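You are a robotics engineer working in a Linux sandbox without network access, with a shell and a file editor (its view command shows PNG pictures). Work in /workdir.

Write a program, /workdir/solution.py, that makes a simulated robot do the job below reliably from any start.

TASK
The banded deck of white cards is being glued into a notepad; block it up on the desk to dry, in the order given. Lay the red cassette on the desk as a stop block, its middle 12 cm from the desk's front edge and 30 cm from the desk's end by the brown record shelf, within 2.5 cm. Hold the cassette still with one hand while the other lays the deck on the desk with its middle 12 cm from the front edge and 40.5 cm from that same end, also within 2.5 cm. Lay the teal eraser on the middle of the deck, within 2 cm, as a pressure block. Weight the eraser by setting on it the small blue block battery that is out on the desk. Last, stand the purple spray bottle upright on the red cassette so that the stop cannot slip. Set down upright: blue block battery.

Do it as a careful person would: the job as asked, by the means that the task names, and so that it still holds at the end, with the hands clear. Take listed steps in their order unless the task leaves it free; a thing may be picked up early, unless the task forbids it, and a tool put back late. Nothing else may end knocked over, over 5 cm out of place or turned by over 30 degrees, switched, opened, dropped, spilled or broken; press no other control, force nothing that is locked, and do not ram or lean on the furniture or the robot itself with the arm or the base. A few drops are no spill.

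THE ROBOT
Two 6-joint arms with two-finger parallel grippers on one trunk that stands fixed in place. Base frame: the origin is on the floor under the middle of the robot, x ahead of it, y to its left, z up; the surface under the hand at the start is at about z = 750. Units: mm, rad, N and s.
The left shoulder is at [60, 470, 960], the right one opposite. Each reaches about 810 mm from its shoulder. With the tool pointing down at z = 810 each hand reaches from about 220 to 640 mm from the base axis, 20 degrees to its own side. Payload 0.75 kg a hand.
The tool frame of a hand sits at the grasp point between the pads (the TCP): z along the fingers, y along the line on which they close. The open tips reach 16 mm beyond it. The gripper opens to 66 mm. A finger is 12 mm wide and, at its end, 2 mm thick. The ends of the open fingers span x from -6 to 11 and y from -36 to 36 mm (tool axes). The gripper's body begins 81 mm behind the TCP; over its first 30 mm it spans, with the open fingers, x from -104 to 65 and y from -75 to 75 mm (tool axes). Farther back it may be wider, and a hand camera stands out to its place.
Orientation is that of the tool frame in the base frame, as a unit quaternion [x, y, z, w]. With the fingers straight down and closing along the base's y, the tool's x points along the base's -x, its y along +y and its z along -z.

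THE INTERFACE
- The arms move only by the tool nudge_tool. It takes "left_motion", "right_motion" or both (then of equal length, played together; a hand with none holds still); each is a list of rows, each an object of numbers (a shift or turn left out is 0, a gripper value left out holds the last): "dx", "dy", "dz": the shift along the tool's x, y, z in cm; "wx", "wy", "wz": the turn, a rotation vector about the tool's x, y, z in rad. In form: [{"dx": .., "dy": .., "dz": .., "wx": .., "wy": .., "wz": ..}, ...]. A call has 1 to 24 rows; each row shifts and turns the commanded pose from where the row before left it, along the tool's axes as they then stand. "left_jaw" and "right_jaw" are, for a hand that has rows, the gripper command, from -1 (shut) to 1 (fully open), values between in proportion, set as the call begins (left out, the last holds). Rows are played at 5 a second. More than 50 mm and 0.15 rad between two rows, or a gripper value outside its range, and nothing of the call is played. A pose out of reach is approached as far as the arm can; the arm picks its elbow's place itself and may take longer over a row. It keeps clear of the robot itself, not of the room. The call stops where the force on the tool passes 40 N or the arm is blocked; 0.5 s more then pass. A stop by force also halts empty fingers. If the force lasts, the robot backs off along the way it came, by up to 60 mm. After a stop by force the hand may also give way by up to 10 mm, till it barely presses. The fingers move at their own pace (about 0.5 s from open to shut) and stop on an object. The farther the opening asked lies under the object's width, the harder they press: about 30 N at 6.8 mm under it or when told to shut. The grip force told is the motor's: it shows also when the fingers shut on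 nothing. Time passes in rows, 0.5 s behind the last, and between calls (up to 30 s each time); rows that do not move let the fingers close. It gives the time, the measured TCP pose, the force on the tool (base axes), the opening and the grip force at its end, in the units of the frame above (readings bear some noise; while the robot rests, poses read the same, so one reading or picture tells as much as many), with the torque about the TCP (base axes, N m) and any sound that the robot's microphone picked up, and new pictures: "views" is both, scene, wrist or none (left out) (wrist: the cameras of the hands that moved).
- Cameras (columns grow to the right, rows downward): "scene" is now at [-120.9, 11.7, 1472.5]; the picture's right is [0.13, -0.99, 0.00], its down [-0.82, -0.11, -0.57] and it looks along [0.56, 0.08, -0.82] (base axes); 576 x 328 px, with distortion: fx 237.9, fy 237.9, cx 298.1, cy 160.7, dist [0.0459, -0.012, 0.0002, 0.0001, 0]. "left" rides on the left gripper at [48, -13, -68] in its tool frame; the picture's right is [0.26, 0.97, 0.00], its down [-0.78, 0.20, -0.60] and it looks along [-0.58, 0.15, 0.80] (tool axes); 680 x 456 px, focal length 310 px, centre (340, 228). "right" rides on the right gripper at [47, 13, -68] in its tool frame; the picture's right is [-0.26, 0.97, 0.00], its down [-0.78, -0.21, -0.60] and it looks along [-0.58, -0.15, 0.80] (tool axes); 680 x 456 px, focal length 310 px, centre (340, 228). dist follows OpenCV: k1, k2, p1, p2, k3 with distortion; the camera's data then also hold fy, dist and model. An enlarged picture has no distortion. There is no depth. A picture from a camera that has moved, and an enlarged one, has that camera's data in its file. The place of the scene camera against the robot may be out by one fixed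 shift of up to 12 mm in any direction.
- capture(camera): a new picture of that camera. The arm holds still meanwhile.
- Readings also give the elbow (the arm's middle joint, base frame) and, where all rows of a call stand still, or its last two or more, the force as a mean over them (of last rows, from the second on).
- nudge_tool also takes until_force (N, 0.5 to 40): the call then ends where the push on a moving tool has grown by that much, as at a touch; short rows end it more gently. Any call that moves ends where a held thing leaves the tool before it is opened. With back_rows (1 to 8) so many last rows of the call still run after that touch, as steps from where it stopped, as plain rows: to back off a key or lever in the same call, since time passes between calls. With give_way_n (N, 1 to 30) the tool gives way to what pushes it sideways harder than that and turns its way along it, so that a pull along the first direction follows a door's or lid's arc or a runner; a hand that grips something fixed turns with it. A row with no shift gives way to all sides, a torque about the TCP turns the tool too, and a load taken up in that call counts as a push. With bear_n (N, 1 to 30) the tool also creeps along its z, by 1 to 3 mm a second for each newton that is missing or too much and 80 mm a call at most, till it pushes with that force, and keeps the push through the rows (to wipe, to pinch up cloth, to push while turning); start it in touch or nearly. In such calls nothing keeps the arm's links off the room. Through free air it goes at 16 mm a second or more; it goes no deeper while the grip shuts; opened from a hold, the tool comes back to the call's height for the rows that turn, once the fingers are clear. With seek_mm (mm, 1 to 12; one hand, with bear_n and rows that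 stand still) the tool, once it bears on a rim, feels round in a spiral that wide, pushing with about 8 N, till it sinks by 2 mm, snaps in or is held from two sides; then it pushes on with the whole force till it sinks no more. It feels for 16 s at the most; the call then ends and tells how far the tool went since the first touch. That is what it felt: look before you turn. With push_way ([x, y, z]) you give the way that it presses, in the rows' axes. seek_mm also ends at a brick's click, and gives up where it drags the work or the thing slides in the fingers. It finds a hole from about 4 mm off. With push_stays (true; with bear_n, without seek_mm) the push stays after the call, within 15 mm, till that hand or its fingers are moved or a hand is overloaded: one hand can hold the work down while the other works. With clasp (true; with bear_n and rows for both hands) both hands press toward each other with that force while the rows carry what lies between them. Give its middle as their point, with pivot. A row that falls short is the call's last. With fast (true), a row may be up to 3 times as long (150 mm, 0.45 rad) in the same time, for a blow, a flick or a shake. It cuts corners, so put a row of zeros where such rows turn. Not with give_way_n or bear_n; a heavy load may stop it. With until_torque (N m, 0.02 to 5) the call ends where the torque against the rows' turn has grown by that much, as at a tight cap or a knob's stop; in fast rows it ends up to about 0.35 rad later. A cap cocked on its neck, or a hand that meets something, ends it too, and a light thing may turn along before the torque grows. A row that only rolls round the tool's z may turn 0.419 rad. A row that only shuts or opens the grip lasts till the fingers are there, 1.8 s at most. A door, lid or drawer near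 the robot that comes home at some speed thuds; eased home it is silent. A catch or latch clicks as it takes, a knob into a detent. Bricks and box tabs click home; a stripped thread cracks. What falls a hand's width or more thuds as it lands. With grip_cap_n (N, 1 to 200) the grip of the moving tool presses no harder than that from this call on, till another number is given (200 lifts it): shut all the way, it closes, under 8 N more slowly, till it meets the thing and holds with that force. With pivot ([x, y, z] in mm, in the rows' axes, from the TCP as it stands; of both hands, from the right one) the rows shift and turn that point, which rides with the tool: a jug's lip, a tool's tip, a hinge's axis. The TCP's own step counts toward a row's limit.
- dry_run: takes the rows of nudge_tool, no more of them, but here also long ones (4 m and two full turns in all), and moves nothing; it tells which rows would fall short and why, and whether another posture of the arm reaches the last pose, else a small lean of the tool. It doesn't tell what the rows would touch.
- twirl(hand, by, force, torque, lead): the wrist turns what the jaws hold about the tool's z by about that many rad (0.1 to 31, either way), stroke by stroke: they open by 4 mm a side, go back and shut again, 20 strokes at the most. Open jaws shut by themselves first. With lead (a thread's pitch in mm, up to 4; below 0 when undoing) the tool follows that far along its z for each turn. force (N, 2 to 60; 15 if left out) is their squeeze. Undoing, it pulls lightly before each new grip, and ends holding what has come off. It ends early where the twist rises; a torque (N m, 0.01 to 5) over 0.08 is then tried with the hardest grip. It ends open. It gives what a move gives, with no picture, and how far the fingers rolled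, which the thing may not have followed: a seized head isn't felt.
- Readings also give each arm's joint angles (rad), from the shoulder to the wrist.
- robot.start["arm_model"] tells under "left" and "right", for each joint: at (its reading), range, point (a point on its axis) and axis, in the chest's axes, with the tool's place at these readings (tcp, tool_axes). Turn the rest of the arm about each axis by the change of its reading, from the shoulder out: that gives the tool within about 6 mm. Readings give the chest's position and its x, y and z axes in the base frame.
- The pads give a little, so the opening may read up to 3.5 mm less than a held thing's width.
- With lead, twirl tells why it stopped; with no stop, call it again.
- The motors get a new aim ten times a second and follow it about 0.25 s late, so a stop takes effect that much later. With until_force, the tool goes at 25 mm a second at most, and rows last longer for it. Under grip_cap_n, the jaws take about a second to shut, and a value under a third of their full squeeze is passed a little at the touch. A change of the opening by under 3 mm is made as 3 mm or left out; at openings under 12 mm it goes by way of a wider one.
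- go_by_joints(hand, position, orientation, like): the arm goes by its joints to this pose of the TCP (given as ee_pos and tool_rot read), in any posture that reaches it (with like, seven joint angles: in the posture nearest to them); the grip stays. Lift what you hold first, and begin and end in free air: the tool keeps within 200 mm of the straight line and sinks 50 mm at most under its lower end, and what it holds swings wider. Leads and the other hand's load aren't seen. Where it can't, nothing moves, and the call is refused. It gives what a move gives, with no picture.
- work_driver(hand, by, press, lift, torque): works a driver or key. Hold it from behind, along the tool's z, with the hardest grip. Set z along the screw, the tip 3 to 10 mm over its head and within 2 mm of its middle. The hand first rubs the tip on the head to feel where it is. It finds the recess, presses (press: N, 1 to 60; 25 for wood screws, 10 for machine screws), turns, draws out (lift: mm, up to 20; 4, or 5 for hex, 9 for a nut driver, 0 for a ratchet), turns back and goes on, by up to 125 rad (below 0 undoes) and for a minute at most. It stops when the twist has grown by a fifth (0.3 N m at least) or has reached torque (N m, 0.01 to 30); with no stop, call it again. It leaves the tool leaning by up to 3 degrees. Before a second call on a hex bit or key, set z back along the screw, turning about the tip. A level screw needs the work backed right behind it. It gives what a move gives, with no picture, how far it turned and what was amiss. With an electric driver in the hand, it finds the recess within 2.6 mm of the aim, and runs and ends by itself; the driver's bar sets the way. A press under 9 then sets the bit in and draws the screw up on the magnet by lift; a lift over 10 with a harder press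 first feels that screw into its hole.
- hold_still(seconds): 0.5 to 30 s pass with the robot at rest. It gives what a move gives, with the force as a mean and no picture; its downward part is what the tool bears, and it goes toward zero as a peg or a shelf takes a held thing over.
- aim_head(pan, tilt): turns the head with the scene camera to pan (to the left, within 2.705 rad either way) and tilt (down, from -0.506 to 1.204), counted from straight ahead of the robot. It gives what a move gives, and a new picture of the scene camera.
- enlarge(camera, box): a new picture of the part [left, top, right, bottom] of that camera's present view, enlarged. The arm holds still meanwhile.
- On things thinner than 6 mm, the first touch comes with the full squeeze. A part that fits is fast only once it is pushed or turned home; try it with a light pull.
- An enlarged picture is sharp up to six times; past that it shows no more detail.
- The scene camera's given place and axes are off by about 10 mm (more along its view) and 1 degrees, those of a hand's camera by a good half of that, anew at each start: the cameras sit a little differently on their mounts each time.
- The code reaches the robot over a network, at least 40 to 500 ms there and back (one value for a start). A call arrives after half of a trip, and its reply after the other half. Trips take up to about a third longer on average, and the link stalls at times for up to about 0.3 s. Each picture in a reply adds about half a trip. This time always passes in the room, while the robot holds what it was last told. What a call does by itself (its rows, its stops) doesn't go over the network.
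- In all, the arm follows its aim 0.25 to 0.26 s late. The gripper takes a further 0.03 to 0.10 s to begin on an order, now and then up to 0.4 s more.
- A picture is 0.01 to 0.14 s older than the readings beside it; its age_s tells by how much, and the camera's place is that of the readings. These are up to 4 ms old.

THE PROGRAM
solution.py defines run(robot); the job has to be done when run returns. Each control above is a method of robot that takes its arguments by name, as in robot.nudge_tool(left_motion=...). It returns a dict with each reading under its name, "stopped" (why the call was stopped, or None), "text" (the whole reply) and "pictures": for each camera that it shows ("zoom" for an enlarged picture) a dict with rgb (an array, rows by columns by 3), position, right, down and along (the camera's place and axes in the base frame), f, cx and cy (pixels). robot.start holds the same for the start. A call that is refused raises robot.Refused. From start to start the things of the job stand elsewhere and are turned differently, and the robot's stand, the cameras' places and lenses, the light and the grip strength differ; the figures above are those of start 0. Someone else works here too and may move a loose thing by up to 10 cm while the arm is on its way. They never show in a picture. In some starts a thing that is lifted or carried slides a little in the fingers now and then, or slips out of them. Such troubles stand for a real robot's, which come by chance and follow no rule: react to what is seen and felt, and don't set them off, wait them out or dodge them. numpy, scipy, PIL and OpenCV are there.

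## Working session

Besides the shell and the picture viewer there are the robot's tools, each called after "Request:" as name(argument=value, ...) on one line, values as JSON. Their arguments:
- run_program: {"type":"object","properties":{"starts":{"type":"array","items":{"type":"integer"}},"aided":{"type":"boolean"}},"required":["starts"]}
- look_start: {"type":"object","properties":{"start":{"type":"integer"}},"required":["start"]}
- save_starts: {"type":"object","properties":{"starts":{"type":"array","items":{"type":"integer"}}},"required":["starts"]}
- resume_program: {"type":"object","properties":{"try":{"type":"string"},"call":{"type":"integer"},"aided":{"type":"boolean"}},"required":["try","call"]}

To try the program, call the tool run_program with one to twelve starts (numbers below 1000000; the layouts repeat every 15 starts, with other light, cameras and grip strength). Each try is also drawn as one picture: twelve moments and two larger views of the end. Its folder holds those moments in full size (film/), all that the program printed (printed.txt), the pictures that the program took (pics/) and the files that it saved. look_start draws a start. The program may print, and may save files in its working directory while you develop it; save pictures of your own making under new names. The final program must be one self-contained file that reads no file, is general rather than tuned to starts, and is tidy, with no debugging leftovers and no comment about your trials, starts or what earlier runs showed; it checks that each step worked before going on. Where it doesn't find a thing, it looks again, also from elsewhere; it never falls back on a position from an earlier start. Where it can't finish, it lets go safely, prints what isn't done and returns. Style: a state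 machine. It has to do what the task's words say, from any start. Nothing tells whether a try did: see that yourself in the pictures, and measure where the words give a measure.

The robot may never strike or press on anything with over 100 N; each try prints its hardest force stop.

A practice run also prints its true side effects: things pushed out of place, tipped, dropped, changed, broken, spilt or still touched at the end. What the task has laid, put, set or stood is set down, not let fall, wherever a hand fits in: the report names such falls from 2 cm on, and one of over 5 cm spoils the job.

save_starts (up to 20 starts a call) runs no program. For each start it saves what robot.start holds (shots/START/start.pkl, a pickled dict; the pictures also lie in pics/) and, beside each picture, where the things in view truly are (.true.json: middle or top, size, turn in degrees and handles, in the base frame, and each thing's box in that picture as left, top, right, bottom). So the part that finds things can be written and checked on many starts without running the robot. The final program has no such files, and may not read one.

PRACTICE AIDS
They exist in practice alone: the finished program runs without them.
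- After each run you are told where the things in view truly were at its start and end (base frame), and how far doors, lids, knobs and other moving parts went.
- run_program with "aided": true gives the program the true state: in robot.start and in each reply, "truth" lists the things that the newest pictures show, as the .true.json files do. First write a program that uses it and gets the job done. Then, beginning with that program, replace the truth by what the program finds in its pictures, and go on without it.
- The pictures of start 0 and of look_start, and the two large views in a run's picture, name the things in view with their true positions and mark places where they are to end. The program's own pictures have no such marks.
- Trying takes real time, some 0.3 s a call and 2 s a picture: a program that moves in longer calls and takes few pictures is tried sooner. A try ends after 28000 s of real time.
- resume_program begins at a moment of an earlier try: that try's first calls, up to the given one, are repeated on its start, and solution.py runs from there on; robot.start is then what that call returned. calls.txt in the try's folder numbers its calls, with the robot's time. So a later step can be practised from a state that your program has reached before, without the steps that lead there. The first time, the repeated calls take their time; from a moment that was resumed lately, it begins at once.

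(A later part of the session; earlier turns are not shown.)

```bash
cd /workdir && cat src/20_view.py src/30_things.py
```

```text
# ---------------------------------------------------------------- pictures

# Colour cues: weights on the white-balanced channels, and the least step that counts as an edge.
CUES = {
    "light": ((1 / 3, 1 / 3, 1 / 3), 0.025),
    "desk": ((1 / 3, 1 / 3, 1 / 3), 0.15),
    "label": ((0.0, 1.0, 0.0), 0.25),
    "tan": ((0.5, 0.5, -1.0), 0.03),
    "red": ((1.0, -1.0, 0.0), 0.06),
    "teal": ((-1.0, 0.7, 0.3), 0.06),
    "blue": ((-0.7, -0.3, 1.0), 0.05),
    "metal": ((0.7, 0.3, -1.0), 0.08),
    "purple": ((0.2, -1.0, 0.8), 0.05),
    "orange": ((1.0, 0.0, -1.0), 0.1),
}

# Colours under white light: direction in RGB, how far it may stray, and the least brightness.
COLOURS = {
    "white": ((0.575, 0.577, 0.580), 0.035, 0.4),
    "tan": ((0.615, 0.590, 0.523), 0.024, 0.4),
    "red": ((0.817, 0.433, 0.382), 0.10, 0.08),
    "teal": ((0.309, 0.646, 0.698), 0.10, 0.1),
    "blue": ((0.398, 0.525, 0.752), 0.09, 0.1),
    "purple": ((0.518, 0.414, 0.749), 0.085, 0.08),
    "orange": ((0.793, 0.552, 0.257), 0.09, 0.15),
}

# Outline of a finger in the tool frame: x, y outward from its pad, z.
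FINGER_END = np.array([[8.2, 0, 14.7], [-1.5, 0, 14.7], [8.2, 2.4, 14.7], [-1.5, 2.4, 14.7]])
FINGER_SLOPE = np.array([[0.206, 0.096, -1], [-0.351, 0.096, -1], [0.206, 0.426, -1], [-0.351, 0.426, -1]])
FINGER_ROOT = np.array([[24, 7, -58], [-27, 7, -58], [24, 30, -58], [-27, 30, -58]])
PAD_INSET = 0.3


def finger_points(points, side, gap):
    """Points of the finger on one side (1 or -1) of the tool, at this opening."""
    return (points + [0, gap / 2 - PAD_INSET, 0]) * [1, side, 1]


class View:
    """A picture with the camera that took it."""

    def __init__(self, picture, mounting, reading, gap=None):
        self.rgb = picture["rgb"]
        self.focal = picture["f"]
        self.centre = np.array([picture["cx"], picture["cy"]]) - 0.5
        self.mounting, self.reading, self.gap = mounting, reading, gap
        self.update()
        pixels = self.rgb[::4, ::4].reshape(-1, 3).astype(float)
        level = pixels.sum(1)
        white = np.median(pixels[(level >= np.percentile(level, 75)) & (level <= np.percentile(level, 95))], 0)
        self.balanced = (self.rgb / white).astype(np.float32)
        self.smooth = cv2.blur(self.balanced, (3, 3))

    def update(self):
        """Takes up the present calibration."""
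        self.pose = self.mounting.camera(self.reading)
        self.position = self.pose[:3, 3]
        self.hidden = np.zeros(self.rgb.shape[:2], np.uint8)
        if self.gap is not None:
            tool, knuckle = self.mounting.true_tool(self.reading), FINGER_END + 45 * FINGER_SLOPE
            self.hidden = self.without(apply(tool, finger_points(piece, side, self.gap)) for side in (1, -1)
                                       for piece in (np.r_[FINGER_END, knuckle], np.r_[knuckle, FINGER_ROOT])).hidden

    def without(self, bodies):
        """The same view with these convex bodies masked out."""
        view = copy.copy(self)
        view.hidden = self.hidden.copy()
        for body in bodies:
            if self.depth(body).max() > 10:
                outline = cv2.convexHull(self.project(body).round().astype(np.int32))
                cv2.fillConvexPoly(view.hidden, outline, 1)
                cv2.polylines(view.hidden, [outline], True, 1, 7)
        return view

    def depth(self, points):
        return (points - self.position) @ self.pose[:3, Z]

    def project(self, points):
        local = (points - self.position) @ self.pose[:3, :3]
        return local[..., :2] / np.maximum(local[..., 2:], 5.0) * self.focal + self.centre

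    def bearings(self, pixels):
        """Unit rays through pixels, in the camera's axes."""
        return unit(np.c_[(np.atleast_2d(pixels) - self.centre) / self.focal, np.ones(len(np.atleast_2d(pixels)))])

    def on_plane(self, pixels, height):
        """Where the rays through pixels meet a level plane."""
        rays = self.bearings(pixels) @ self.pose[:3, :3].T
        return self.position + rays * ((height - self.position[Z]) / np.minimum(rays[:, Z:], -0.02))

    def shows(self, pixels):
        """Which pixels lie in the picture and are not masked out."""
        rows, columns = self.hidden.shape
        u, v = np.moveaxis(np.round(pixels).astype(int), -1, 0)
        inside = (u > 1) & (v > 1) & (u < columns - 2) & (v < rows - 2)
        return inside & (self.hidden[np.clip(v, 0, rows - 1), np.clip(u, 0, columns - 1)] == 0)


def colour_share(views, colour, places):
    """For a 2-D array of places, the share of the views that show this colour there."""
    direction, tolerance, least = COLOURS[colour]
    votes, voters = 0.1, 0.25
    for view in views:
        pixels = view.project(places)
        rgb, seen = sample(view.smooth, pixels), view.shows(pixels)
        likeness = np.clip(2 - np.linalg.norm(unit(rgb) - direction, axis=-1) / tolerance, 0, 1)
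        votes, voters = votes + likeness * (rgb.mean(-1) > least) * seen, voters + seen
    return (votes / voters).astype(np.float32)


def sample(image, pixels):
    """Interpolated values of an image at a 2-D array of pixel positions."""
    return cv2.remap(image, pixels.astype(np.float32), None, cv2.INTER_LINEAR, borderMode=cv2.BORDER_REPLICATE)


# ---------------------------------------------------------------- calibration


def fingertip_edges(views):
    """Measures the open fingers' outline in a hand's pictures.

    Returns the edges of the finger model (tool frame) and a pixel seen on each.
    """
    view, linkage = views[0], views[0].mounting
    shade = np.sort([v.balanced.mean(2) for v in views], 0)[-2]
    labels = cv2.connectedComponents((shade < 0.45).astype(np.uint8))[1]
    corners, edges = [], []
    for side in (-1, 1):
        root = labels[-150:, :120] if side < 0 else labels[-150:, -120:]
        rows, columns = np.nonzero(labels == np.bincount(root[root > 0], minlength=2).argmax())
        tip = np.argmin(side * 0.7 * columns + 0.7 * rows)
        corners.append((columns[tip], rows[tip]))
        end, back = (finger_points(FINGER_END + length * FINGER_SLOPE, side, OPENING) for length in (0, 22))
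        for a, b in ((end[2], back[2]), (end[0], end[1]), (end[1], back[1])):
            edges += [(a + t * (b - a), a + (t + 0.01) * (b - a)) for t in np.linspace(0.2, 0.8, 7)]
    edges = np.array(edges)
    tips = np.array([finger_points(FINGER_END, side, OPENING)[0] for side in (-1, 1)])

    def seen_from(offset, points):
        local = apply(np.linalg.inv(linkage.drawn_mount @ shift(*offset)), points)
        return local[..., :2] / local[..., 2:] * view.focal + view.centre

    offset = least_squares(lambda x: (seen_from(x, tips) - corners).ravel(), np.zeros(3)).x
    expected = seen_from(offset, edges)
    normals = unit(expected[:, 1] - expected[:, 0]) @ [[0, 1], [-1, 0]]
    steps = np.arange(-9, 9.01, 0.25)
    slope = np.diff(sample(shade, expected[:, :1] + steps[:, None] * normals[:, None]), axis=1) ** 4
    found = slope @ (steps[1:] + steps[:-1]) / 2 / (slope.sum(1) + 1e-12)
    return edges, expected[:, 0] + found[:, None] * normals


def matched_rays(views):
    """Finds the same spots in pairs of pictures. Returns the pictures' indices and the two bearings."""
    sift = cv2.SIFT_create(contrastThreshold=0.012, enable_precise_upscale=True)
    features = []
    for view in views:
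        free = cv2.erode(1 - view.hidden, np.ones((11, 11)))
        spots, looks = sift.detectAndCompute(cv2.cvtColor(view.rgb, cv2.COLOR_RGB2GRAY), free)
        looks = np.ones((0, 128)) if looks is None else np.sqrt(looks / looks.sum(1, keepdims=True))
        features.append((view.bearings(np.reshape([spot.pt for spot in spots], (-1, 2))), looks))
    indices, bearings = [], []
    for a, b in itertools.combinations(range(len(views)), 2):
        likeness = features[a][1] @ features[b][1].T
        if min(likeness.shape) < 8 or np.linalg.norm(views[a].position - views[b].position) < 25:
            continue
        best = likeness.argmax(1)
        second, first = np.sqrt(np.maximum(1 - np.partition(likeness, -2, 1)[:, -2:], 0)).T
        good = np.nonzero((likeness.argmax(0)[best] == np.arange(len(best))) & (first < 0.78 * second))[0]
        indices += [(a, b)] * len(good)
        bearings += zip(features[a][0][good], features[b][0][best[good]])
    return np.reshape(indices, (-1, 2)), np.reshape(bearings, (-1, 2, 3))


def calibrate(views):
    """Finds the errors of arms and cameras: rays to the same spot must meet, and the fingers lie where seen.

    Returns the number of matches that agree, for each mounting.
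    """
    mountings = list(dict.fromkeys(view.mounting for view in views))
    spread = np.concatenate([m.ERROR_SPREAD for m in mountings])
    splits = np.cumsum([len(m.ERROR_SPREAD) for m in mountings])[:-1]
    hands = [[v for v in views if v.mounting is m] for m in mountings if isinstance(m, Linkage)]
    fingers = [(own[0], *fingertip_edges(own)) for own in hands]

    def adopt(x):
        for mounting, error in zip(mountings, np.split(x * spread, splits)):
            mounting.error = error

    def finger_misfit():
        misfit = []
        for view, edges, pixels in fingers:
            local = apply(np.linalg.inv(view.mounting.mount()), edges)
            misfit.append((unit(np.cross(local[:, 0], local[:, 1])) * view.bearings(pixels)).sum(1) * view.focal)
        return np.concatenate(misfit)

    def meet(indices, bearings):
        """By how many pixels the rays miss each other, and where they meet."""
        poses = np.array([view.mounting.camera(view.reading) for view in views])[indices]
        a, b = np.einsum("nkij,nkj->kni", poses[..., :3, :3], bearings)
        base = poses[:, 1, :3, 3] - poses[:, 0, :3, 3]
        across, normal_a, normal_b = np.cross(a, b), np.cross(base, a), np.cross(base, b)
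        miss = (base * across).sum(1) / np.sqrt((normal_a ** 2 + normal_b ** 2).sum(1) + 1e-9)
        distance = (normal_b * across).sum(1) / ((across ** 2).sum(1) + 1e-9)
        return miss * views[-1].focal, poses[:, 0, :3, 3] + a * distance[:, None]

    def soften(misfit, scale):
        return np.sign(misfit) * np.sqrt(np.log1p((misfit / scale) ** 2))

    def solve(misfit, x):
        def residuals(x):
            adopt(x)
            return np.r_[misfit(), soften(finger_misfit(), 2.0) * 3, x]
        x = least_squares(residuals, x, max_nfev=15).x
        adopt(x)
        for view in views:
            view.update()
        return x

    x = solve(finger_misfit, np.zeros(len(spread)))
    indices, bearings = matched_rays(views)
    pairs = indices @ [len(views), 1]
    for scale in (12.0, 4.0, 1.5, 0.7):
        miss, spots = meet(indices, bearings)
        keep = (np.abs(miss) < 3 * scale) & (np.abs(spots[:, Z] - DESK_HEIGHT - 40) < 70 + 12 * scale)
        weight = np.minimum(1.0, 15 / np.bincount(pairs[keep], minlength=len(views) ** 2)[pairs[keep]]) ** 0.5
        x = solve(lambda: weight * soften(meet(indices[keep], bearings[keep])[0], scale), x)
    agreeing = indices[np.abs(meet(indices, bearings)[0]) < 1.0].ravel()
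    return {m: sum(views[i].mounting is m for i in agreeing) for m in mountings}


# ---------------------------------------------------------------- the things of the job


def plate(xs, ys, z):
    return block(xs, ys, (z - 0.1, z))


def rings(*sections, count=24):
    """Points on level ellipses, each given by its two half axes and its height."""
    angles = np.arange(count) * 2 * math.pi / count
    return np.array([(a * math.cos(t), b * math.sin(t), z) for a, b, z in sections for t in angles])


def prism(profile, half_width):
    return np.array([(x, y, z) for x, z in profile for y in (-half_width, half_width)], float)


class Outline:
    """Spots along the edges of convex parts, each with the colour cue that its part shows.

    cover: lowest and highest corner of a block that hides what lies behind it.
    """

    def __init__(self, spacing, parts, cover=None):
        self.cover, spots = cover, []
        for cue, corners in parts:
            hull = ConvexHull(corners)
            normals = hull.equations[:, :3]
            for (face, k), other in np.ndenumerate(hull.neighbors):
                a, b = corners[np.delete(hull.simplices[face], k)]
                length = np.linalg.norm(b - a)
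                if other > face and length > 1 and normals[face] @ normals[other] < 0.9999:
                    count = math.ceil(length / spacing)
                    spots += [(a + (b - a) * (i + 0.5) / count, (b - a) / length, normals[face], normals[other],
                               length / count, *CUES[cue]) for i in range(count)]
        self.points, self.tangents, *self.faces, self.lengths, self.cues, self.steps = map(np.array, zip(*spots))

    def contour(self, poses, view):
        """The spots on a part's contour, for a stack of poses.

        Returns for each the index of its pose and of its spot, its place and the way outward.
        """
        eye = apply(np.linalg.inv(poses), [view.position])[:, 0]
        first, second = (eye @ face.T > (self.points * face).sum(1) for face in self.faces)
        pose, spot = np.nonzero(first != second)
        sight = eye[pose] - self.points[spot]
        if self.cover is not None:
            crossings = np.sort((np.array(self.cover)[:, None] - self.points[spot]) / (sight + 1e-9), 0)
            free = np.maximum(crossings[0].max(1), 0) > crossings[1].min(1)
            pose, spot, sight = pose[free], spot[free], sight[free]
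        outward = unit(np.cross(self.tangents[spot], sight))
        outward *= np.sign((outward * (self.faces[0] + self.faces[1])[spot]).sum(1, keepdims=True))
        places = np.einsum("nij,nj->ni", poses[pose, :3, :3], self.points[spot]) + poses[pose, :3, 3]
        return pose, spot, places, np.einsum("nij,nj->ni", poses[pose, :3, :3], outward)

    def profiles(self, view, spot, places, outward, offsets):
        """Each spot's cue at offsets across the contour, in least steps, and whether the view shows it."""
        pixels = view.project(places[:, None] + offsets[..., None] * outward[:, None])
        colours = np.concatenate([sample(view.balanced, pixels[i:i + 30000]) for i in range(0, len(pixels), 30000)])
        return np.einsum("nkc,nc->nk", colours, self.cues[spot]) / self.steps[spot, None], view.shows(pixels)

    def support(self, poses, views, width):
        """For each pose: the share of its contour that the views bear out, and the share that they show."""
        borne, shown, whole = np.full((3, len(poses)), 1e-6) * [[0], [1], [2]]
        for view in views:
            pose, spot, places, outward = self.contour(poses, view)
            offsets = np.maximum(width, 1.8 * view.depth(places) / view.focal)[:, None] * [-1, 1]
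            values, seen = self.profiles(view, spot, places, outward, offsets)
            lengths = self.lengths[spot] * seen.all(1)
            borne += np.bincount(pose, lengths * np.clip(values[:, 0] - values[:, 1], -0.5, 1), len(poses))
            shown += np.bincount(pose, lengths, len(poses))
            whole += np.bincount(pose, self.lengths[spot], len(poses)) / len(views)
        return borne / (shown + 0.1 * whole), shown / whole

    def edges(self, pose, view, reach):
        """Looks across the contour for the true edges. Returns places, ways outward, offsets and their scatter."""
        _, spot, places, outward = self.contour(pose[None], view)
        pixel = np.maximum(view.depth(places), 20) / view.focal
        stride = np.maximum(reach / 14, 0.4 * pixel)
        values, seen = self.profiles(view, spot, places, outward, stride[:, None] * np.arange(-20, 21))
        drop = cv2.filter2D(values, -1, EDGE_KERNEL, borderType=cv2.BORDER_REPLICATE)
        clear = cv2.erode(seen.astype(np.uint8), np.ones((1, 7)))
        nearness = np.exp(-0.5 * (np.arange(-20, 21) / 12) ** 2)
        peaks = (drop >= np.roll(drop, 1, 1)) & (drop >= np.roll(drop, -1, 1))
        merit = np.sqrt(np.clip(drop, 0, 6)) * nearness * clear * peaks
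        best, rows = 4 + merit[:, 4:-4].argmax(1), np.arange(len(spot))
        before, peak, after = (drop[rows, best + k] for k in (-1, 0, 1))
        offsets = stride * (best - 20 + 0.5 * (before - after) / np.minimum(before - 2 * peak + after, -1e-6))
        good = (merit[rows, best] > 0) & (peak > 0.4)
        scatter = np.hypot(0.25, 0.6 * pixel) * np.sqrt(20 / self.lengths[spot] / np.clip(peak, 0.4, 1))
        return places[good], outward[good], offsets[good], scatter[good]

    def fit(self, pose, views, freedom, anchor=None, reaches=(12, 8, 5, 3, 2, 2)):
        """Moves a pose onto the edges seen. freedom: how far it may shift and turn along the anchor's axes."""
        anchor = shift(*pose[:3, 3]) if anchor is None else anchor
        within, step = np.linalg.solve(anchor, pose), np.zeros(6)
        for reach in reaches:
            found = [self.edges(pose, view, reach) for view in views]
            places, outward, offsets, scatter = (np.concatenate(column) for column in zip(*found))
            centre = (anchor @ twist(step))[:3, 3]
            slopes = np.c_[outward @ anchor[:3, :3], np.cross(places - centre, outward) @ anchor[:3, :3]]
            change = np.zeros(6)
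            for _ in range(4):
                doubt = 1 + ((offsets - slopes @ change) / np.maximum(reach / 3, scatter / 2)) ** 2
                weighted = slopes.T / (scatter * doubt) ** 2
                change = np.linalg.solve(weighted @ slopes + np.diag(freedom ** -2),
                                         weighted @ offsets - step / freedom ** 2)
            step += change
            pose = anchor @ twist(step) @ within
        return pose


EDGE_KERNEL = np.array([[0.05, 0.14, 0.26, 0.33, 0.22, 0, -0.22, -0.33, -0.26, -0.14, -0.05]])
RESTING = np.array([60, 60, 1.0, 0.002, 0.002, 1.0])
GRIPPED = np.array([10, 1.0, 10, 0.02, 0.25, 0.02])


@dataclass(eq=False)
class Thing:
    """A thing's looks and build, in its own frame: the origin under its middle, x along its length."""
    name: str
    size: tuple
    outline: Outline
    patches: list  # colours, and the places that have them
    grip_height: float  # where the pads take it
    bite: float  # how far the fingertips reach beyond that
    grip_widths: tuple  # what the fingers close on: across it, and along it if that fits too
    blocks: tuple = ()  # its bulk, if that is not just its size
    stances: tuple = ()  # other ways in which it may come to lie

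    YAWS = turn(Z, np.arange(36) * math.pi / 18)
    CELL = 3.0

    def solids(self, pose):
        length, width, height = self.size
        whole = [((-length / 2, length / 2), (-width / 2, width / 2), (0, height))]
        return [Solid.spanning(*bounds, pose) for bounds in self.blocks or whole]

    def bulk(self):
        """Points all through the thing, 20 mm apart at most."""
        return np.concatenate([
            apply(solid.pose, block(*(np.linspace(-h, h, math.ceil(h / 10) + 1) for h in solid.half)))
            for solid in self.solids(np.eye(4))])

    def colour_fit(self, views, x, y, level, stance):
        """How well the patches match the views, for every yaw at every cell of a grid."""
        layers, merit = {}, 1.0
        for colour, places in self.patches:
            share = 0
            for place in apply(stance, places):
                key = colour, round(place[Z])
                if key not in layers:
                    layers[key] = colour_share(views, colour, np.dstack([x, y, np.full(x.shape, level + key[1])]))
                cells = np.round(apply(self.YAWS, [place])[:, 0] / self.CELL).astype(int)
                share = share + np.array([np.roll(layers[key], (-b, -a), (0, 1)) for a, b, _ in cells]) / len(places)
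            merit = merit * (0.1 + 0.9 * share)
        return merit

    def find(self, views, area, level, stance=np.eye(4)):
        """The pose at this level, within the area, that fits the views best, and how well it does (up to 1)."""
        x, y = np.meshgrid(*(np.arange(low - 60, high + 60, self.CELL) for low, high in area))
        merit = self.colour_fit(views, x, y, level, stance)
        merit[:, :20] = merit[:, -20:] = merit[..., :20] = merit[..., -20:] = 0
        merit = maximum_filter(merit, 3, mode="wrap") * 0.5 + merit * 0.5
        peaks = np.argwhere(merit == maximum_filter(merit, (3, 7, 7), mode="wrap"))
        peaks = peaks[np.argsort(-merit[tuple(peaks.T)])[:24]]
        around = shift(*block((-4, 0, 4), (-4, 0, 4), (0,)).T)[:, None] @ turn(Z, [-0.09, 0, 0.09])
        trials = []
        for yaw, row, column in peaks:
            poses = shift(x[row, column], y[row, column], level) @ self.YAWS[yaw] @ around.reshape(-1, 4, 4) @ stance
            centre = apply(poses[0], [(0, 0, self.size[Z] / 2)])[0]
            best = sorted(views, key=lambda view: (not view.shows(view.project(centre)),
                                                   abs(view.depth(centre) / view.focal - 0.6)))[:6]
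            support = self.outline.support(poses, best[:3], 3.0)[0] * merit[yaw, row, column] ** 0.5
            trials.append((support.max(), poses[support.argmax()], best))
        trials.sort(key=lambda trial: -trial[0])
        fits = np.array([self.outline.fit(pose, best, RESTING) for _, pose, best in trials[:6]])
        flat = fits @ np.linalg.inv(stance)
        cell = np.c_[np.arctan2(flat[:, 1, 0], flat[:, 0, 0]) * 18 / math.pi,
                     (flat[:, [Y, X], 3] - (y[0, 0], x[0, 0])) / self.CELL].round().astype(int) % merit.shape
        quality = self.outline.support(fits, views, 1.5)[0] * merit[tuple(cell.T)] ** 0.25
        return fits[quality.argmax()], quality.max()


CASSETTE = Thing(
    "cassette", (100, 64, 9.5),
    Outline(6, [("red", block((-49.4, 49.4), (-31.4, 31.4), (0.3, 9))),
                ("label", plate((-44.4, 44.4), (-7.1, 27.6), 9))]),
    [("red", block((-44, -22, 0, 22, 44), (-19, -28), (9,))),
     ("red", np.r_[block((-47, 47), (-5, 10, 25), (9,)), block((-25, 0, 25), (29.5,), (9,))]),
     ("white", np.r_[block((-40, 40), (-3, 22), (9,)), block((-20, 20), (24,), (9,))])],
    grip_height=5.5, bite=3, grip_widths=(64,))
DECK = Thing(
    "deck", (100, 58, 11),
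    Outline(6, [("light", plate((-49.8, 49.8), (-29, 29), 11)), ("tan", block((24.3, 35.8), (-29, 29), (2, 11)))]),
    [("tan", block((27, 33), (-25, -12, 0, 12, 25), (11,))),
     ("white", block((19, 41), (-24, -10, 10, 24), (11,))),
     ("white", block((-45, -15), (-23, 23), (11,)))],
    grip_height=5.8, bite=3, grip_widths=(58,))
ERASER = Thing(
    "eraser", (62, 22, 12),
    Outline(4, [("teal", block((-29.7, 7.7), (-10.8, 10.8), (1.5, 11.7))),
                ("light", plate((7.7, 29.8), (-10.4, 10.4), 11.4))]),
    [("teal", block((-27, -16, -6, 5), (-8, 8), (11,))), ("white", block((12, 26), (-7, 7), (11,)))],
    grip_height=6.2, bite=3, grip_widths=(22,))
BATTERY = Thing(
    "battery", (26, 18, 48),
    Outline(4, [("blue", np.r_[block((-12.8, 12.8), (-6.5, 6.5), (0.5, 45)),
                               block((-10.8, 10.8), (-8.4, 8.4), (0.5, 45))]),
                ("metal", rings((2.9, 2.9, 45), (2.9, 2.9, 48), count=8) + [-6.4, 0, 0]),
                ("metal", rings((4.2, 4.2, 45), (4.2, 4.2, 48), count=8) + [6.4, 0, 0])]),
    [("blue", block((-10, 10), (-5, 5), (4, 22, 42)))],
    grip_height=28, bite=6, grip_widths=(17.5, 26),
    stances=(shift(0, 24, 8.5) @ turn(X, math.pi / 2), shift(-24, 0, 13) @ turn(Y, math.pi / 2)))
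BOTTLE = Thing(
    "bottle", (80, 52, 222),
    Outline(7, [("purple", rings((39, 25, 0), (40, 26, 75), (37, 24.5, 88), (13.5, 13.5, 135))),
                ("orange", rings((16.5, 16.5, 159), (16.5, 16.5, 178))),
                ("orange", block((-58.5, -45.5), (-7.8, 7.8), (204, 219))),
                ("orange", prism([(-44, 153), (-39, 153), (-46.5, 172), (-40, 172)], 7.5)),
                ("orange", prism([(-46.5, 172), (-40, 172), (-41, 196), (-34, 196)], 7.5)),
                ("light", plate((-44.5, 26), (-11, 11), 222))],
            cover=((-44, -12, 194), (36, 12, 220))),
    [("purple", rings((34, 21, 5), (34, 21, 75), (16, 12, 115), count=6)),
     ("orange", np.r_[block((-55, -49), (-4, 4), (212,)), block((-42,), (-4, 4), (168,)),
                      block((-12, 12), (0,), (168,))])],
    grip_height=204, bite=12, grip_widths=(24,),
    blocks=(((-40, 40), (-26, 26), (0, 110)), ((-26, 26), (-19, 19), (110, 180)), ((-59, 42), (-13, 13), (150, 223))))
THINGS = (CASSETTE, DECK, ERASER, BATTERY, BOTTLE)
```

```bash
cd /workdir && cat src/40_arm.py src/50_desk.py
```

```text
# ---------------------------------------------------------------- moving an arm

JOINT_RANGE = np.array([[-2.95, -1.7, 0.62, -2.9, 0.22, -2.9], [2.95, 1.12, 3.0, 2.9, 2.1, 2.9]])
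JOINT_PLAY = np.array([3, 15, 6, 0, 3, 0]) * 1e-3  # by how much friction makes a joint trail its command
FINGER_BALLS = [(4, -3, 9), (7, -20, 14), (10, -40, 22), (12, -62, 26)]  # outward from the pad, z, radius
BODY_BALLS = [(0, y, -93, 20) for y in (-60, -30, 0, 30, 60)] + [
    (52, -13, -76, 19), (52, 13, -76, 19), (-5, 0, -120, 34), (-50, 0, -122, 22), (-82, 0, -122, 30),
    (0, 0, -165, 33), (0, 0, -200, 38)]
FOREARM_BALLS = [(0, 0, -z, 40) for z in (55, 110, 170, 235, 300)]
PARKING = {"left": (200, 420, 1100), "right": (250, -450, 1080)}


def pointing(yaw, lean, roll=0.0):
    """Orientation of a tool that points down, leaning about its closing line and then across it."""
    return turn(Z, yaw) @ turn(X, roll) @ turn(Y, math.pi - np.asarray(lean))


def crowding(room, margin):
    """A cost that grows as the room falls below the margin."""
    return np.maximum(1 - room / margin, 0) ** 2


@dataclass
class Load:
    """A thing in a hand, and its pose in the tool frame."""
    thing: Thing
    within: np.ndarray


class Arm:
    """One arm with its gripper and camera. Its poses are true ones, after calibration."""

    def __init__(self, robot, hand):
        self.robot, self.hand = robot, hand
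        self.linkage = Linkage(hand, robot.start)
        self.lag = np.zeros(6)
        self.load = None
        self.read(robot.start)

    def read(self, reply):
        self.q, self.gap = joints_in(reply, self.hand), reply[self.hand + "_finger_gap"]

    @property
    def pose(self):
        return self.linkage.true_tool(self.q)

    # -- reach and room

    def angles(self, poses):
        """Motor angles for poses, and how far they stay inside the joints' range (below 0: out of reach)."""
        q = self.linkage.motor_angles(poses)
        spare = np.minimum(q - JOINT_RANGE[0], JOINT_RANGE[1] - q).min(-1)
        return np.nan_to_num(q), np.nan_to_num(spare, nan=-1.0)

    def balls(self, q, gap=None):
        """Centres and radii of balls that fill hand and forearm; without a gap, the fingers are left out."""
        _, wrist, tool = self.linkage.frames(q + self.linkage.deviation(q))
        fingers = [] if gap is None else [(0, side * (gap / 2 + out), z, radius)
                                          for side in (1, -1) for out, z, radius in FINGER_BALLS]
        hand, forearm = np.array(fingers + BODY_BALLS, float), np.array(FOREARM_BALLS, float)
        centres = np.concatenate([apply(tool, hand[:, :3]), apply(wrist, forearm[:, :3])], -2)
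        return centres, np.r_[hand[:, 3], forearm[:, 3]]

    def solids(self):
        return [Solid(shift(*centre), np.zeros(3), radius) for centre, radius in zip(*self.balls(self.q, self.gap))]

    def route(self, start, goal, solids, load=None, margin=30.0):
        """A path of motor angles between two poses that keeps clear of the solids, or None.

        A load stays level and low; solids[0] is the desk top, which it may come close to.
        """
        ends, spare = self.angles(np.array([start, goal]))
        if spare[1] < 0:
            return None
        if load is None:
            lines = self.linkage.true_tool(np.linspace(*ends, 50))[None]
        else:
            spin = yaw_of(goal @ np.linalg.inv(start))
            lines = np.array([sweep(start, goal, s, 50) for s in (spin, spin - math.copysign(2 * math.pi, spin))])
        random, share = np.random.default_rng(1), np.linspace(0, 1, 50)
        bulges = [np.zeros((50, 3))]
        for size in np.geomspace(20, 300, 120):
            knots = [0, random.uniform(0.1, 0.45), random.uniform(0.55, 0.9), 1]
            offsets = size * (random.normal(0, 0.5, 3) + random.normal(0, 0.2, (2, 3)))
            offsets[:, Z] = np.abs(offsets[:, Z]) * (1.5 if load is None else random.choice([0, 0, 0.1, 0.5]))
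            bulges.append(np.column_stack([np.interp(share, knots, [0, *way, 0]) for way in offsets.T]))
        for tried in (bulges[:1], bulges):
            poses = (shift(*np.moveaxis(tried, -1, 0))[:, None] @ lines).reshape(-1, 50, 4, 4)
            paths, leeway = self.angles(poses)
            possible = (leeway.min(1) > min(spare[0], 0) - 0.04) & (np.abs(np.diff(paths, axis=1)).max((1, 2)) < 0.4)
            if not possible.any():
                continue
            poses, paths = poses[possible], paths[possible]
            gap = self.gap if load is None else OPENING / 2
            room = clearance(*self.balls(paths, gap), solids) / margin
            steps = np.linalg.norm(np.diff(poses[..., :3, 3], axis=1), axis=-1) + np.abs(np.diff(paths, axis=1)).max(2) * 40
            cost = steps.sum(1)
            if load is not None:
                carried = apply(poses @ load.within, load.thing.bulk())
                flat = [solid for solid in solids[1:] if solid.corners()[:, Z].max() < carried[0, 0, :, Z].min()]
                tall = [solid for solid in solids[1:] if not any(solid is other for other in flat)]
                room = np.minimum(room, clearance(carried, 0.0, tall) / (0.8 * margin))
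                cost += 8 * (carried[..., Z].min(-1).mean(1) - carried[..., Z].min())
            tightest = np.minimum(room[:, 0], room[:, -1])
            if tried is not bulges and (room.min(1) < np.minimum(tightest, 1) - 0.1).all():
                continue
            cost += 25 * (crowding(room[:, 1:], 1.0) * steps).sum(1)
            cost[room.min(1) < np.minimum(tightest - 0.1, 0.3)] = np.inf
            if cost.min() < np.inf:
                return paths[cost.argmin()]
        return None

    # -- motion

    def nudge(self, rows, **options):
        reply = self.robot.nudge_tool(**{self.hand + "_motion": rows}, **options)
        self.read(reply)
        if reply["stopped"]:
            self.lag[:] = 0
            raise Setback(reply["stopped"])
        return reply

    def follow(self, path, pace, rest=1):
        """Follows a path of motor angles, easing in and out; pace is the mean travel per row."""
        tools = self.linkage.frames(path)[2]
        steps = np.maximum(np.linalg.norm(np.diff(tools[:, :3, 3], axis=0), axis=1),
                           250 * np.linalg.norm(np.diff(tools[:, :3, :3], axis=0), axis=(1, 2)) / math.sqrt(2))
        travel = np.r_[0, np.cumsum(steps + 1e-6)]
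        marks = travel[-1] * (1 - np.cos(np.linspace(0, math.pi, 2 + math.ceil(travel[-1] / pace)))) / 2
        wanted = np.column_stack([np.interp(marks, travel, joint) for joint in path.T])
        aim, rows = self.q + self.lag, []
        for before, q in zip(np.vstack([self.q, wanted[1:-1]]), wanted[1:]):
            self.lag = np.clip(self.lag + 12 * (q - before), -JOINT_PLAY, JOINT_PLAY)
            rows += self.rows(aim, q + self.lag)
            aim = q + self.lag
        rows += [{}] * rest
        for first in range(0, len(rows), 24):
            self.nudge(rows[first:first + 24])

    def rows(self, start, end):
        """Rows that take the commanded pose from one set of motor angles to another."""
        step = between(*self.linkage.frames([start, end])[2])
        if np.linalg.norm(step[:3]) > 48 or np.linalg.norm(step[3:]) > 0.145:
            return self.rows(start, (start + end) / 2) + self.rows((start + end) / 2, end)
        return [dict(zip(("dx", "dy", "dz", "wx", "wy", "wz"), (step * [0.1, 0.1, 0.1, 1, 1, 1]).tolist()))]

    def travel(self, goal, solids, margin=30.0):
        """Goes to a pose, round whatever is in the way."""
        path = self.route(self.pose, goal, solids, self.load, margin)
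        if path is None:
            raise Setback(f"no free way for the {self.hand} hand")
        self.follow(path, 22 if self.load is None else 12)

    def glide(self, *stops, pace=8, rest=1):
        """Goes in straight lines through poses."""
        path, spare = self.angles(np.concatenate([sweep(a, b) for a, b in zip((self.pose, *stops), stops)]))
        if spare.min() < -0.15 or np.abs(np.diff(path, axis=0)).max() > 0.5:
            raise Setback(f"out of reach for the {self.hand} hand")
        self.follow(path, pace, rest)

    def settle(self, goal, tolerance=0.9):
        """Goes to a pose and corrects what the soft joints leave."""
        for _ in range(3):
            self.glide(goal, rest=2)
            if np.linalg.norm(between(self.pose, goal)[:3]) < tolerance:
                break

    def press_down(self, force, rows, stay=False):
        """Creeps straight down till the hand bears on something with this force."""
        self.nudge([{}] * rows, bear_n=force, push_way=(-self.pose[Z, :3]).tolist(), push_stays=stay)

    def set_gap(self, gap):
        self.nudge([{}] * 3, **{self.hand + "_jaw": float(np.clip(2 * gap / OPENING - 1, -1, 1))})

    def look(self):
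        picture = self.nudge([{}] * 2, views="wrist")["pictures"][self.hand]
        return View(picture, self.linkage, self.q, self.gap)


# ---------------------------------------------------------------- what is known of the desk

PLATFORM = Solid.spanning((-400, 178), (-700, 700), (0, 835))  # the robot's own stand
FROM_FRONT = 120.0
FROM_END = {CASSETTE: 300.0, DECK: 405.0}
RESTS_ON = {ERASER: DECK, BATTERY: ERASER, BOTTLE: CASSETTE}
ALLOWED = {CASSETTE: (14, 14), DECK: (14, 14), ERASER: (11, 11), BATTERY: (16, 7), BOTTLE: (18, 14)}  # along, across
SURE = 0.45  # fit from which a thing counts as found
TUMBLED = np.array([30, 30, 8, 0.15, 0.15, 1.0])


class Desk:
    """The desk's corner and the things' last seen poses."""

    def __init__(self):
        self.front, self.end, self.level = 200.0, 400.0, DESK_HEIGHT
        self.poses = {}

    def area(self):
        return (self.front, self.front + 430), (self.end - 800, self.end)

    def solids(self, but=()):
        """What to keep clear of, the desk top first: the stand, the gear at the back and the things of the job."""
        fixed = [Solid.spanning((0, 1500), (-1500, 1500), (0, self.level)), PLATFORM,
                 Solid.spanning((self.front + 400, 1500), (-1500, 1500), (0, self.level + 30)),
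                 Solid.spanning((self.front + 500, 1500), (-1500, 1500), (0, self.level + 250))]
        return fixed + [solid for thing, pose in self.poses.items() if thing not in but for solid in thing.solids(pose)]

    def find_corner(self, views):
        """Finds the front edge and the left end, where the white top stops. Tells whether both are clear."""
        views = [view.without([PLATFORM.corners().clip((0, -700, 700))] if view.gap is None else []) for view in views]
        x, y = np.meshgrid(np.arange(120.0, 640), np.arange(520.0, -300, -1), indexing="ij")
        white = colour_share(views, "white", np.dstack([x, y, np.full(x.shape, self.level)]))

        def rise(profile):
            wide, narrow = (np.convolve(profile, np.r_[np.ones(n), 0, -np.ones(n)] / n, "same") for n in (20, 3))
            near = 20 + wide[20:300].argmax()
            return near - 10 + narrow[near - 10:near + 10].argmax(), wide[near]

        row, front_step = rise(np.percentile(white[:, 260:], 60, axis=1))
        column, end_step = rise(np.percentile(white[row + 10:row + 300], 60, axis=0))
        self.front, self.end = x[row, 0], y[0, column]
        return min(front_step, end_step) > 0.4

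    def find_level(self, views):
        """Takes the height of the top from the flat things that lie on it."""
        heights = []
        for thing in (CASSETTE, DECK):
            if thing in self.poses:
                pose = self.poses[thing]
                clear = [view for view in views if thing.outline.support(pose[None], [view], 4.0)[0][0] > 0.4]
                if len(clear) > 2:
                    heights.append(thing.outline.fit(pose, clear, RESTING * [1, 1, 6, 1, 1, 1])[Z, 3])
        rise = np.mean(heights) - self.level if heights else 0.0
        self.level += rise
        self.poses = {thing: shift(z=rise) @ pose for thing, pose in self.poses.items()}

    def views_of(self, thing, views):
        """The views, less what the taller things hide."""
        def top(some):
            return max(solid.corners()[:, Z].max() for solid in some.solids(self.poses[some]))

        taller = [other for other in self.poses if thing in self.poses and top(other) > top(thing) + 5]
        return [view.without(s.corners() for other in taller for s in other.solids(self.poses[other])) for view in views]

    def search(self, thing, views, area=None):
        """Looks for a thing standing or lying on the desk, or on what it belongs on. Tells whether it is found."""
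        area = area or self.area()
        tries = [(area, self.level, stance) for stance in (np.eye(4), *thing.stances)]
        if RESTS_ON.get(thing) in self.poses and thing in self.poses:
            x, y, z = self.goals(thing)[0][:3, 3]
            tries.append((((x - 30, x + 30), (y - 30, y + 30)), z, np.eye(4)))
        found = [thing.find(self.views_of(thing, views), *args) for args in tries]
        pose, quality = max(found, key=lambda result: result[1] + 0.1 * result[0][Z, Z])
        if quality >= SURE:
            self.poses[thing] = pose
        return quality >= SURE

    def refit(self, thing, views, freedom=RESTING):
        """Measures a thing where it was last seen. Tells whether it is there."""
        views = self.views_of(thing, views)
        pose = thing.outline.fit(self.poses[thing], views, freedom)
        there = thing.outline.support(pose[None], views, 1.5)[0][0] >= SURE
        if there:
            self.poses[thing] = pose
        return there

    def watch(self, view, things):
        """Follows those of the things that the view should show and that are no longer where they were."""
        for thing in things:
            pose, views = self.poses[thing], self.views_of(thing, [view])
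            support, shown = thing.outline.support(pose[None], views, 4.0)
            if shown[0] > 0.5 and support[0] < SURE:
                self.search(thing, [view], self.around(thing))

    def around(self, thing):
        return tuple((middle - 130, middle + 130) for middle in self.poses[thing][:2, 3])

    def goals(self, thing):
        """The poses in which a thing may end."""
        if thing in RESTS_ON:
            base = RESTS_ON[thing]
            middle = upright(self.poses[base]) @ shift(z=base.size[Z])
        else:
            y = self.end - FROM_END[thing]
            if thing is DECK:
                y = np.clip(self.poses[CASSETTE][Y, 3] - 106, y - 12, y)
            middle = shift(self.front + FROM_FRONT, y, self.level) @ turn(Z, math.pi / 2)
        return np.array([middle, middle @ turn(Z, math.pi)])

    def in_place(self, thing):
        if thing not in self.poses or RESTS_ON.get(thing, CASSETTE) not in self.poses:
            return False
        off = np.linalg.solve(self.goals(thing)[0], self.poses[thing])
        return (np.abs(off[:3, 3]) < (*ALLOWED[thing], 6)).all() and off[Z, Z] > 0.99

    def in_the_way(self, thing):
        """The things that lie on a thing or where it is to go, the uppermost first."""
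        lifted = thing.solids(shift(z=6) @ self.poses[thing])[0]
        place = thing.solids(shift(z=4) @ self.goals(thing)[0])[0]
        blocking = []
        for other, pose in self.poses.items():
            points = apply(pose, other.bulk())
            on_it = pose[Z, 3] > self.poses[thing][Z, 3] + 5 and lifted.distance(points * [1, 1, 0] + [
                0, 0, lifted.pose[Z, 3]]).min() < -1
            beneath = points[:, Z].max() < place.pose[Z, 3] - place.half[Z]
            neighbour = {thing, other} == {CASSETTE, DECK} and self.in_place(other)
            if other is not thing and (on_it or not beneath and not neighbour and place.distance(points).min() < 12):
                blocking.append(other)
        return sorted(blocking, key=lambda other: -self.poses[other][Z, 3])

    def free_spots(self, thing):
        """Poses on the desk near a thing, clear of the others and of the places that the job needs."""
        spots = shift(*block(self.front + np.arange(60, 280, 20), self.end - np.arange(80, 660, 20), [self.level]).T)
        spots = spots @ turn(Z, yaw_of(self.poses[thing]))
        needed = [solid for flat in FROM_END for solid in flat.solids(self.goals(flat)[0])]
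        room = clearance(apply(spots, thing.bulk()), 0.0, self.solids(but=[thing])[1:] + needed)
        cost = np.linalg.norm(spots[:, :2, 3] - self.poses[thing][:2, 3], axis=1) + 2000 * crowding(room, 55)
        return spots[np.argsort(cost)[:12:2]]
```

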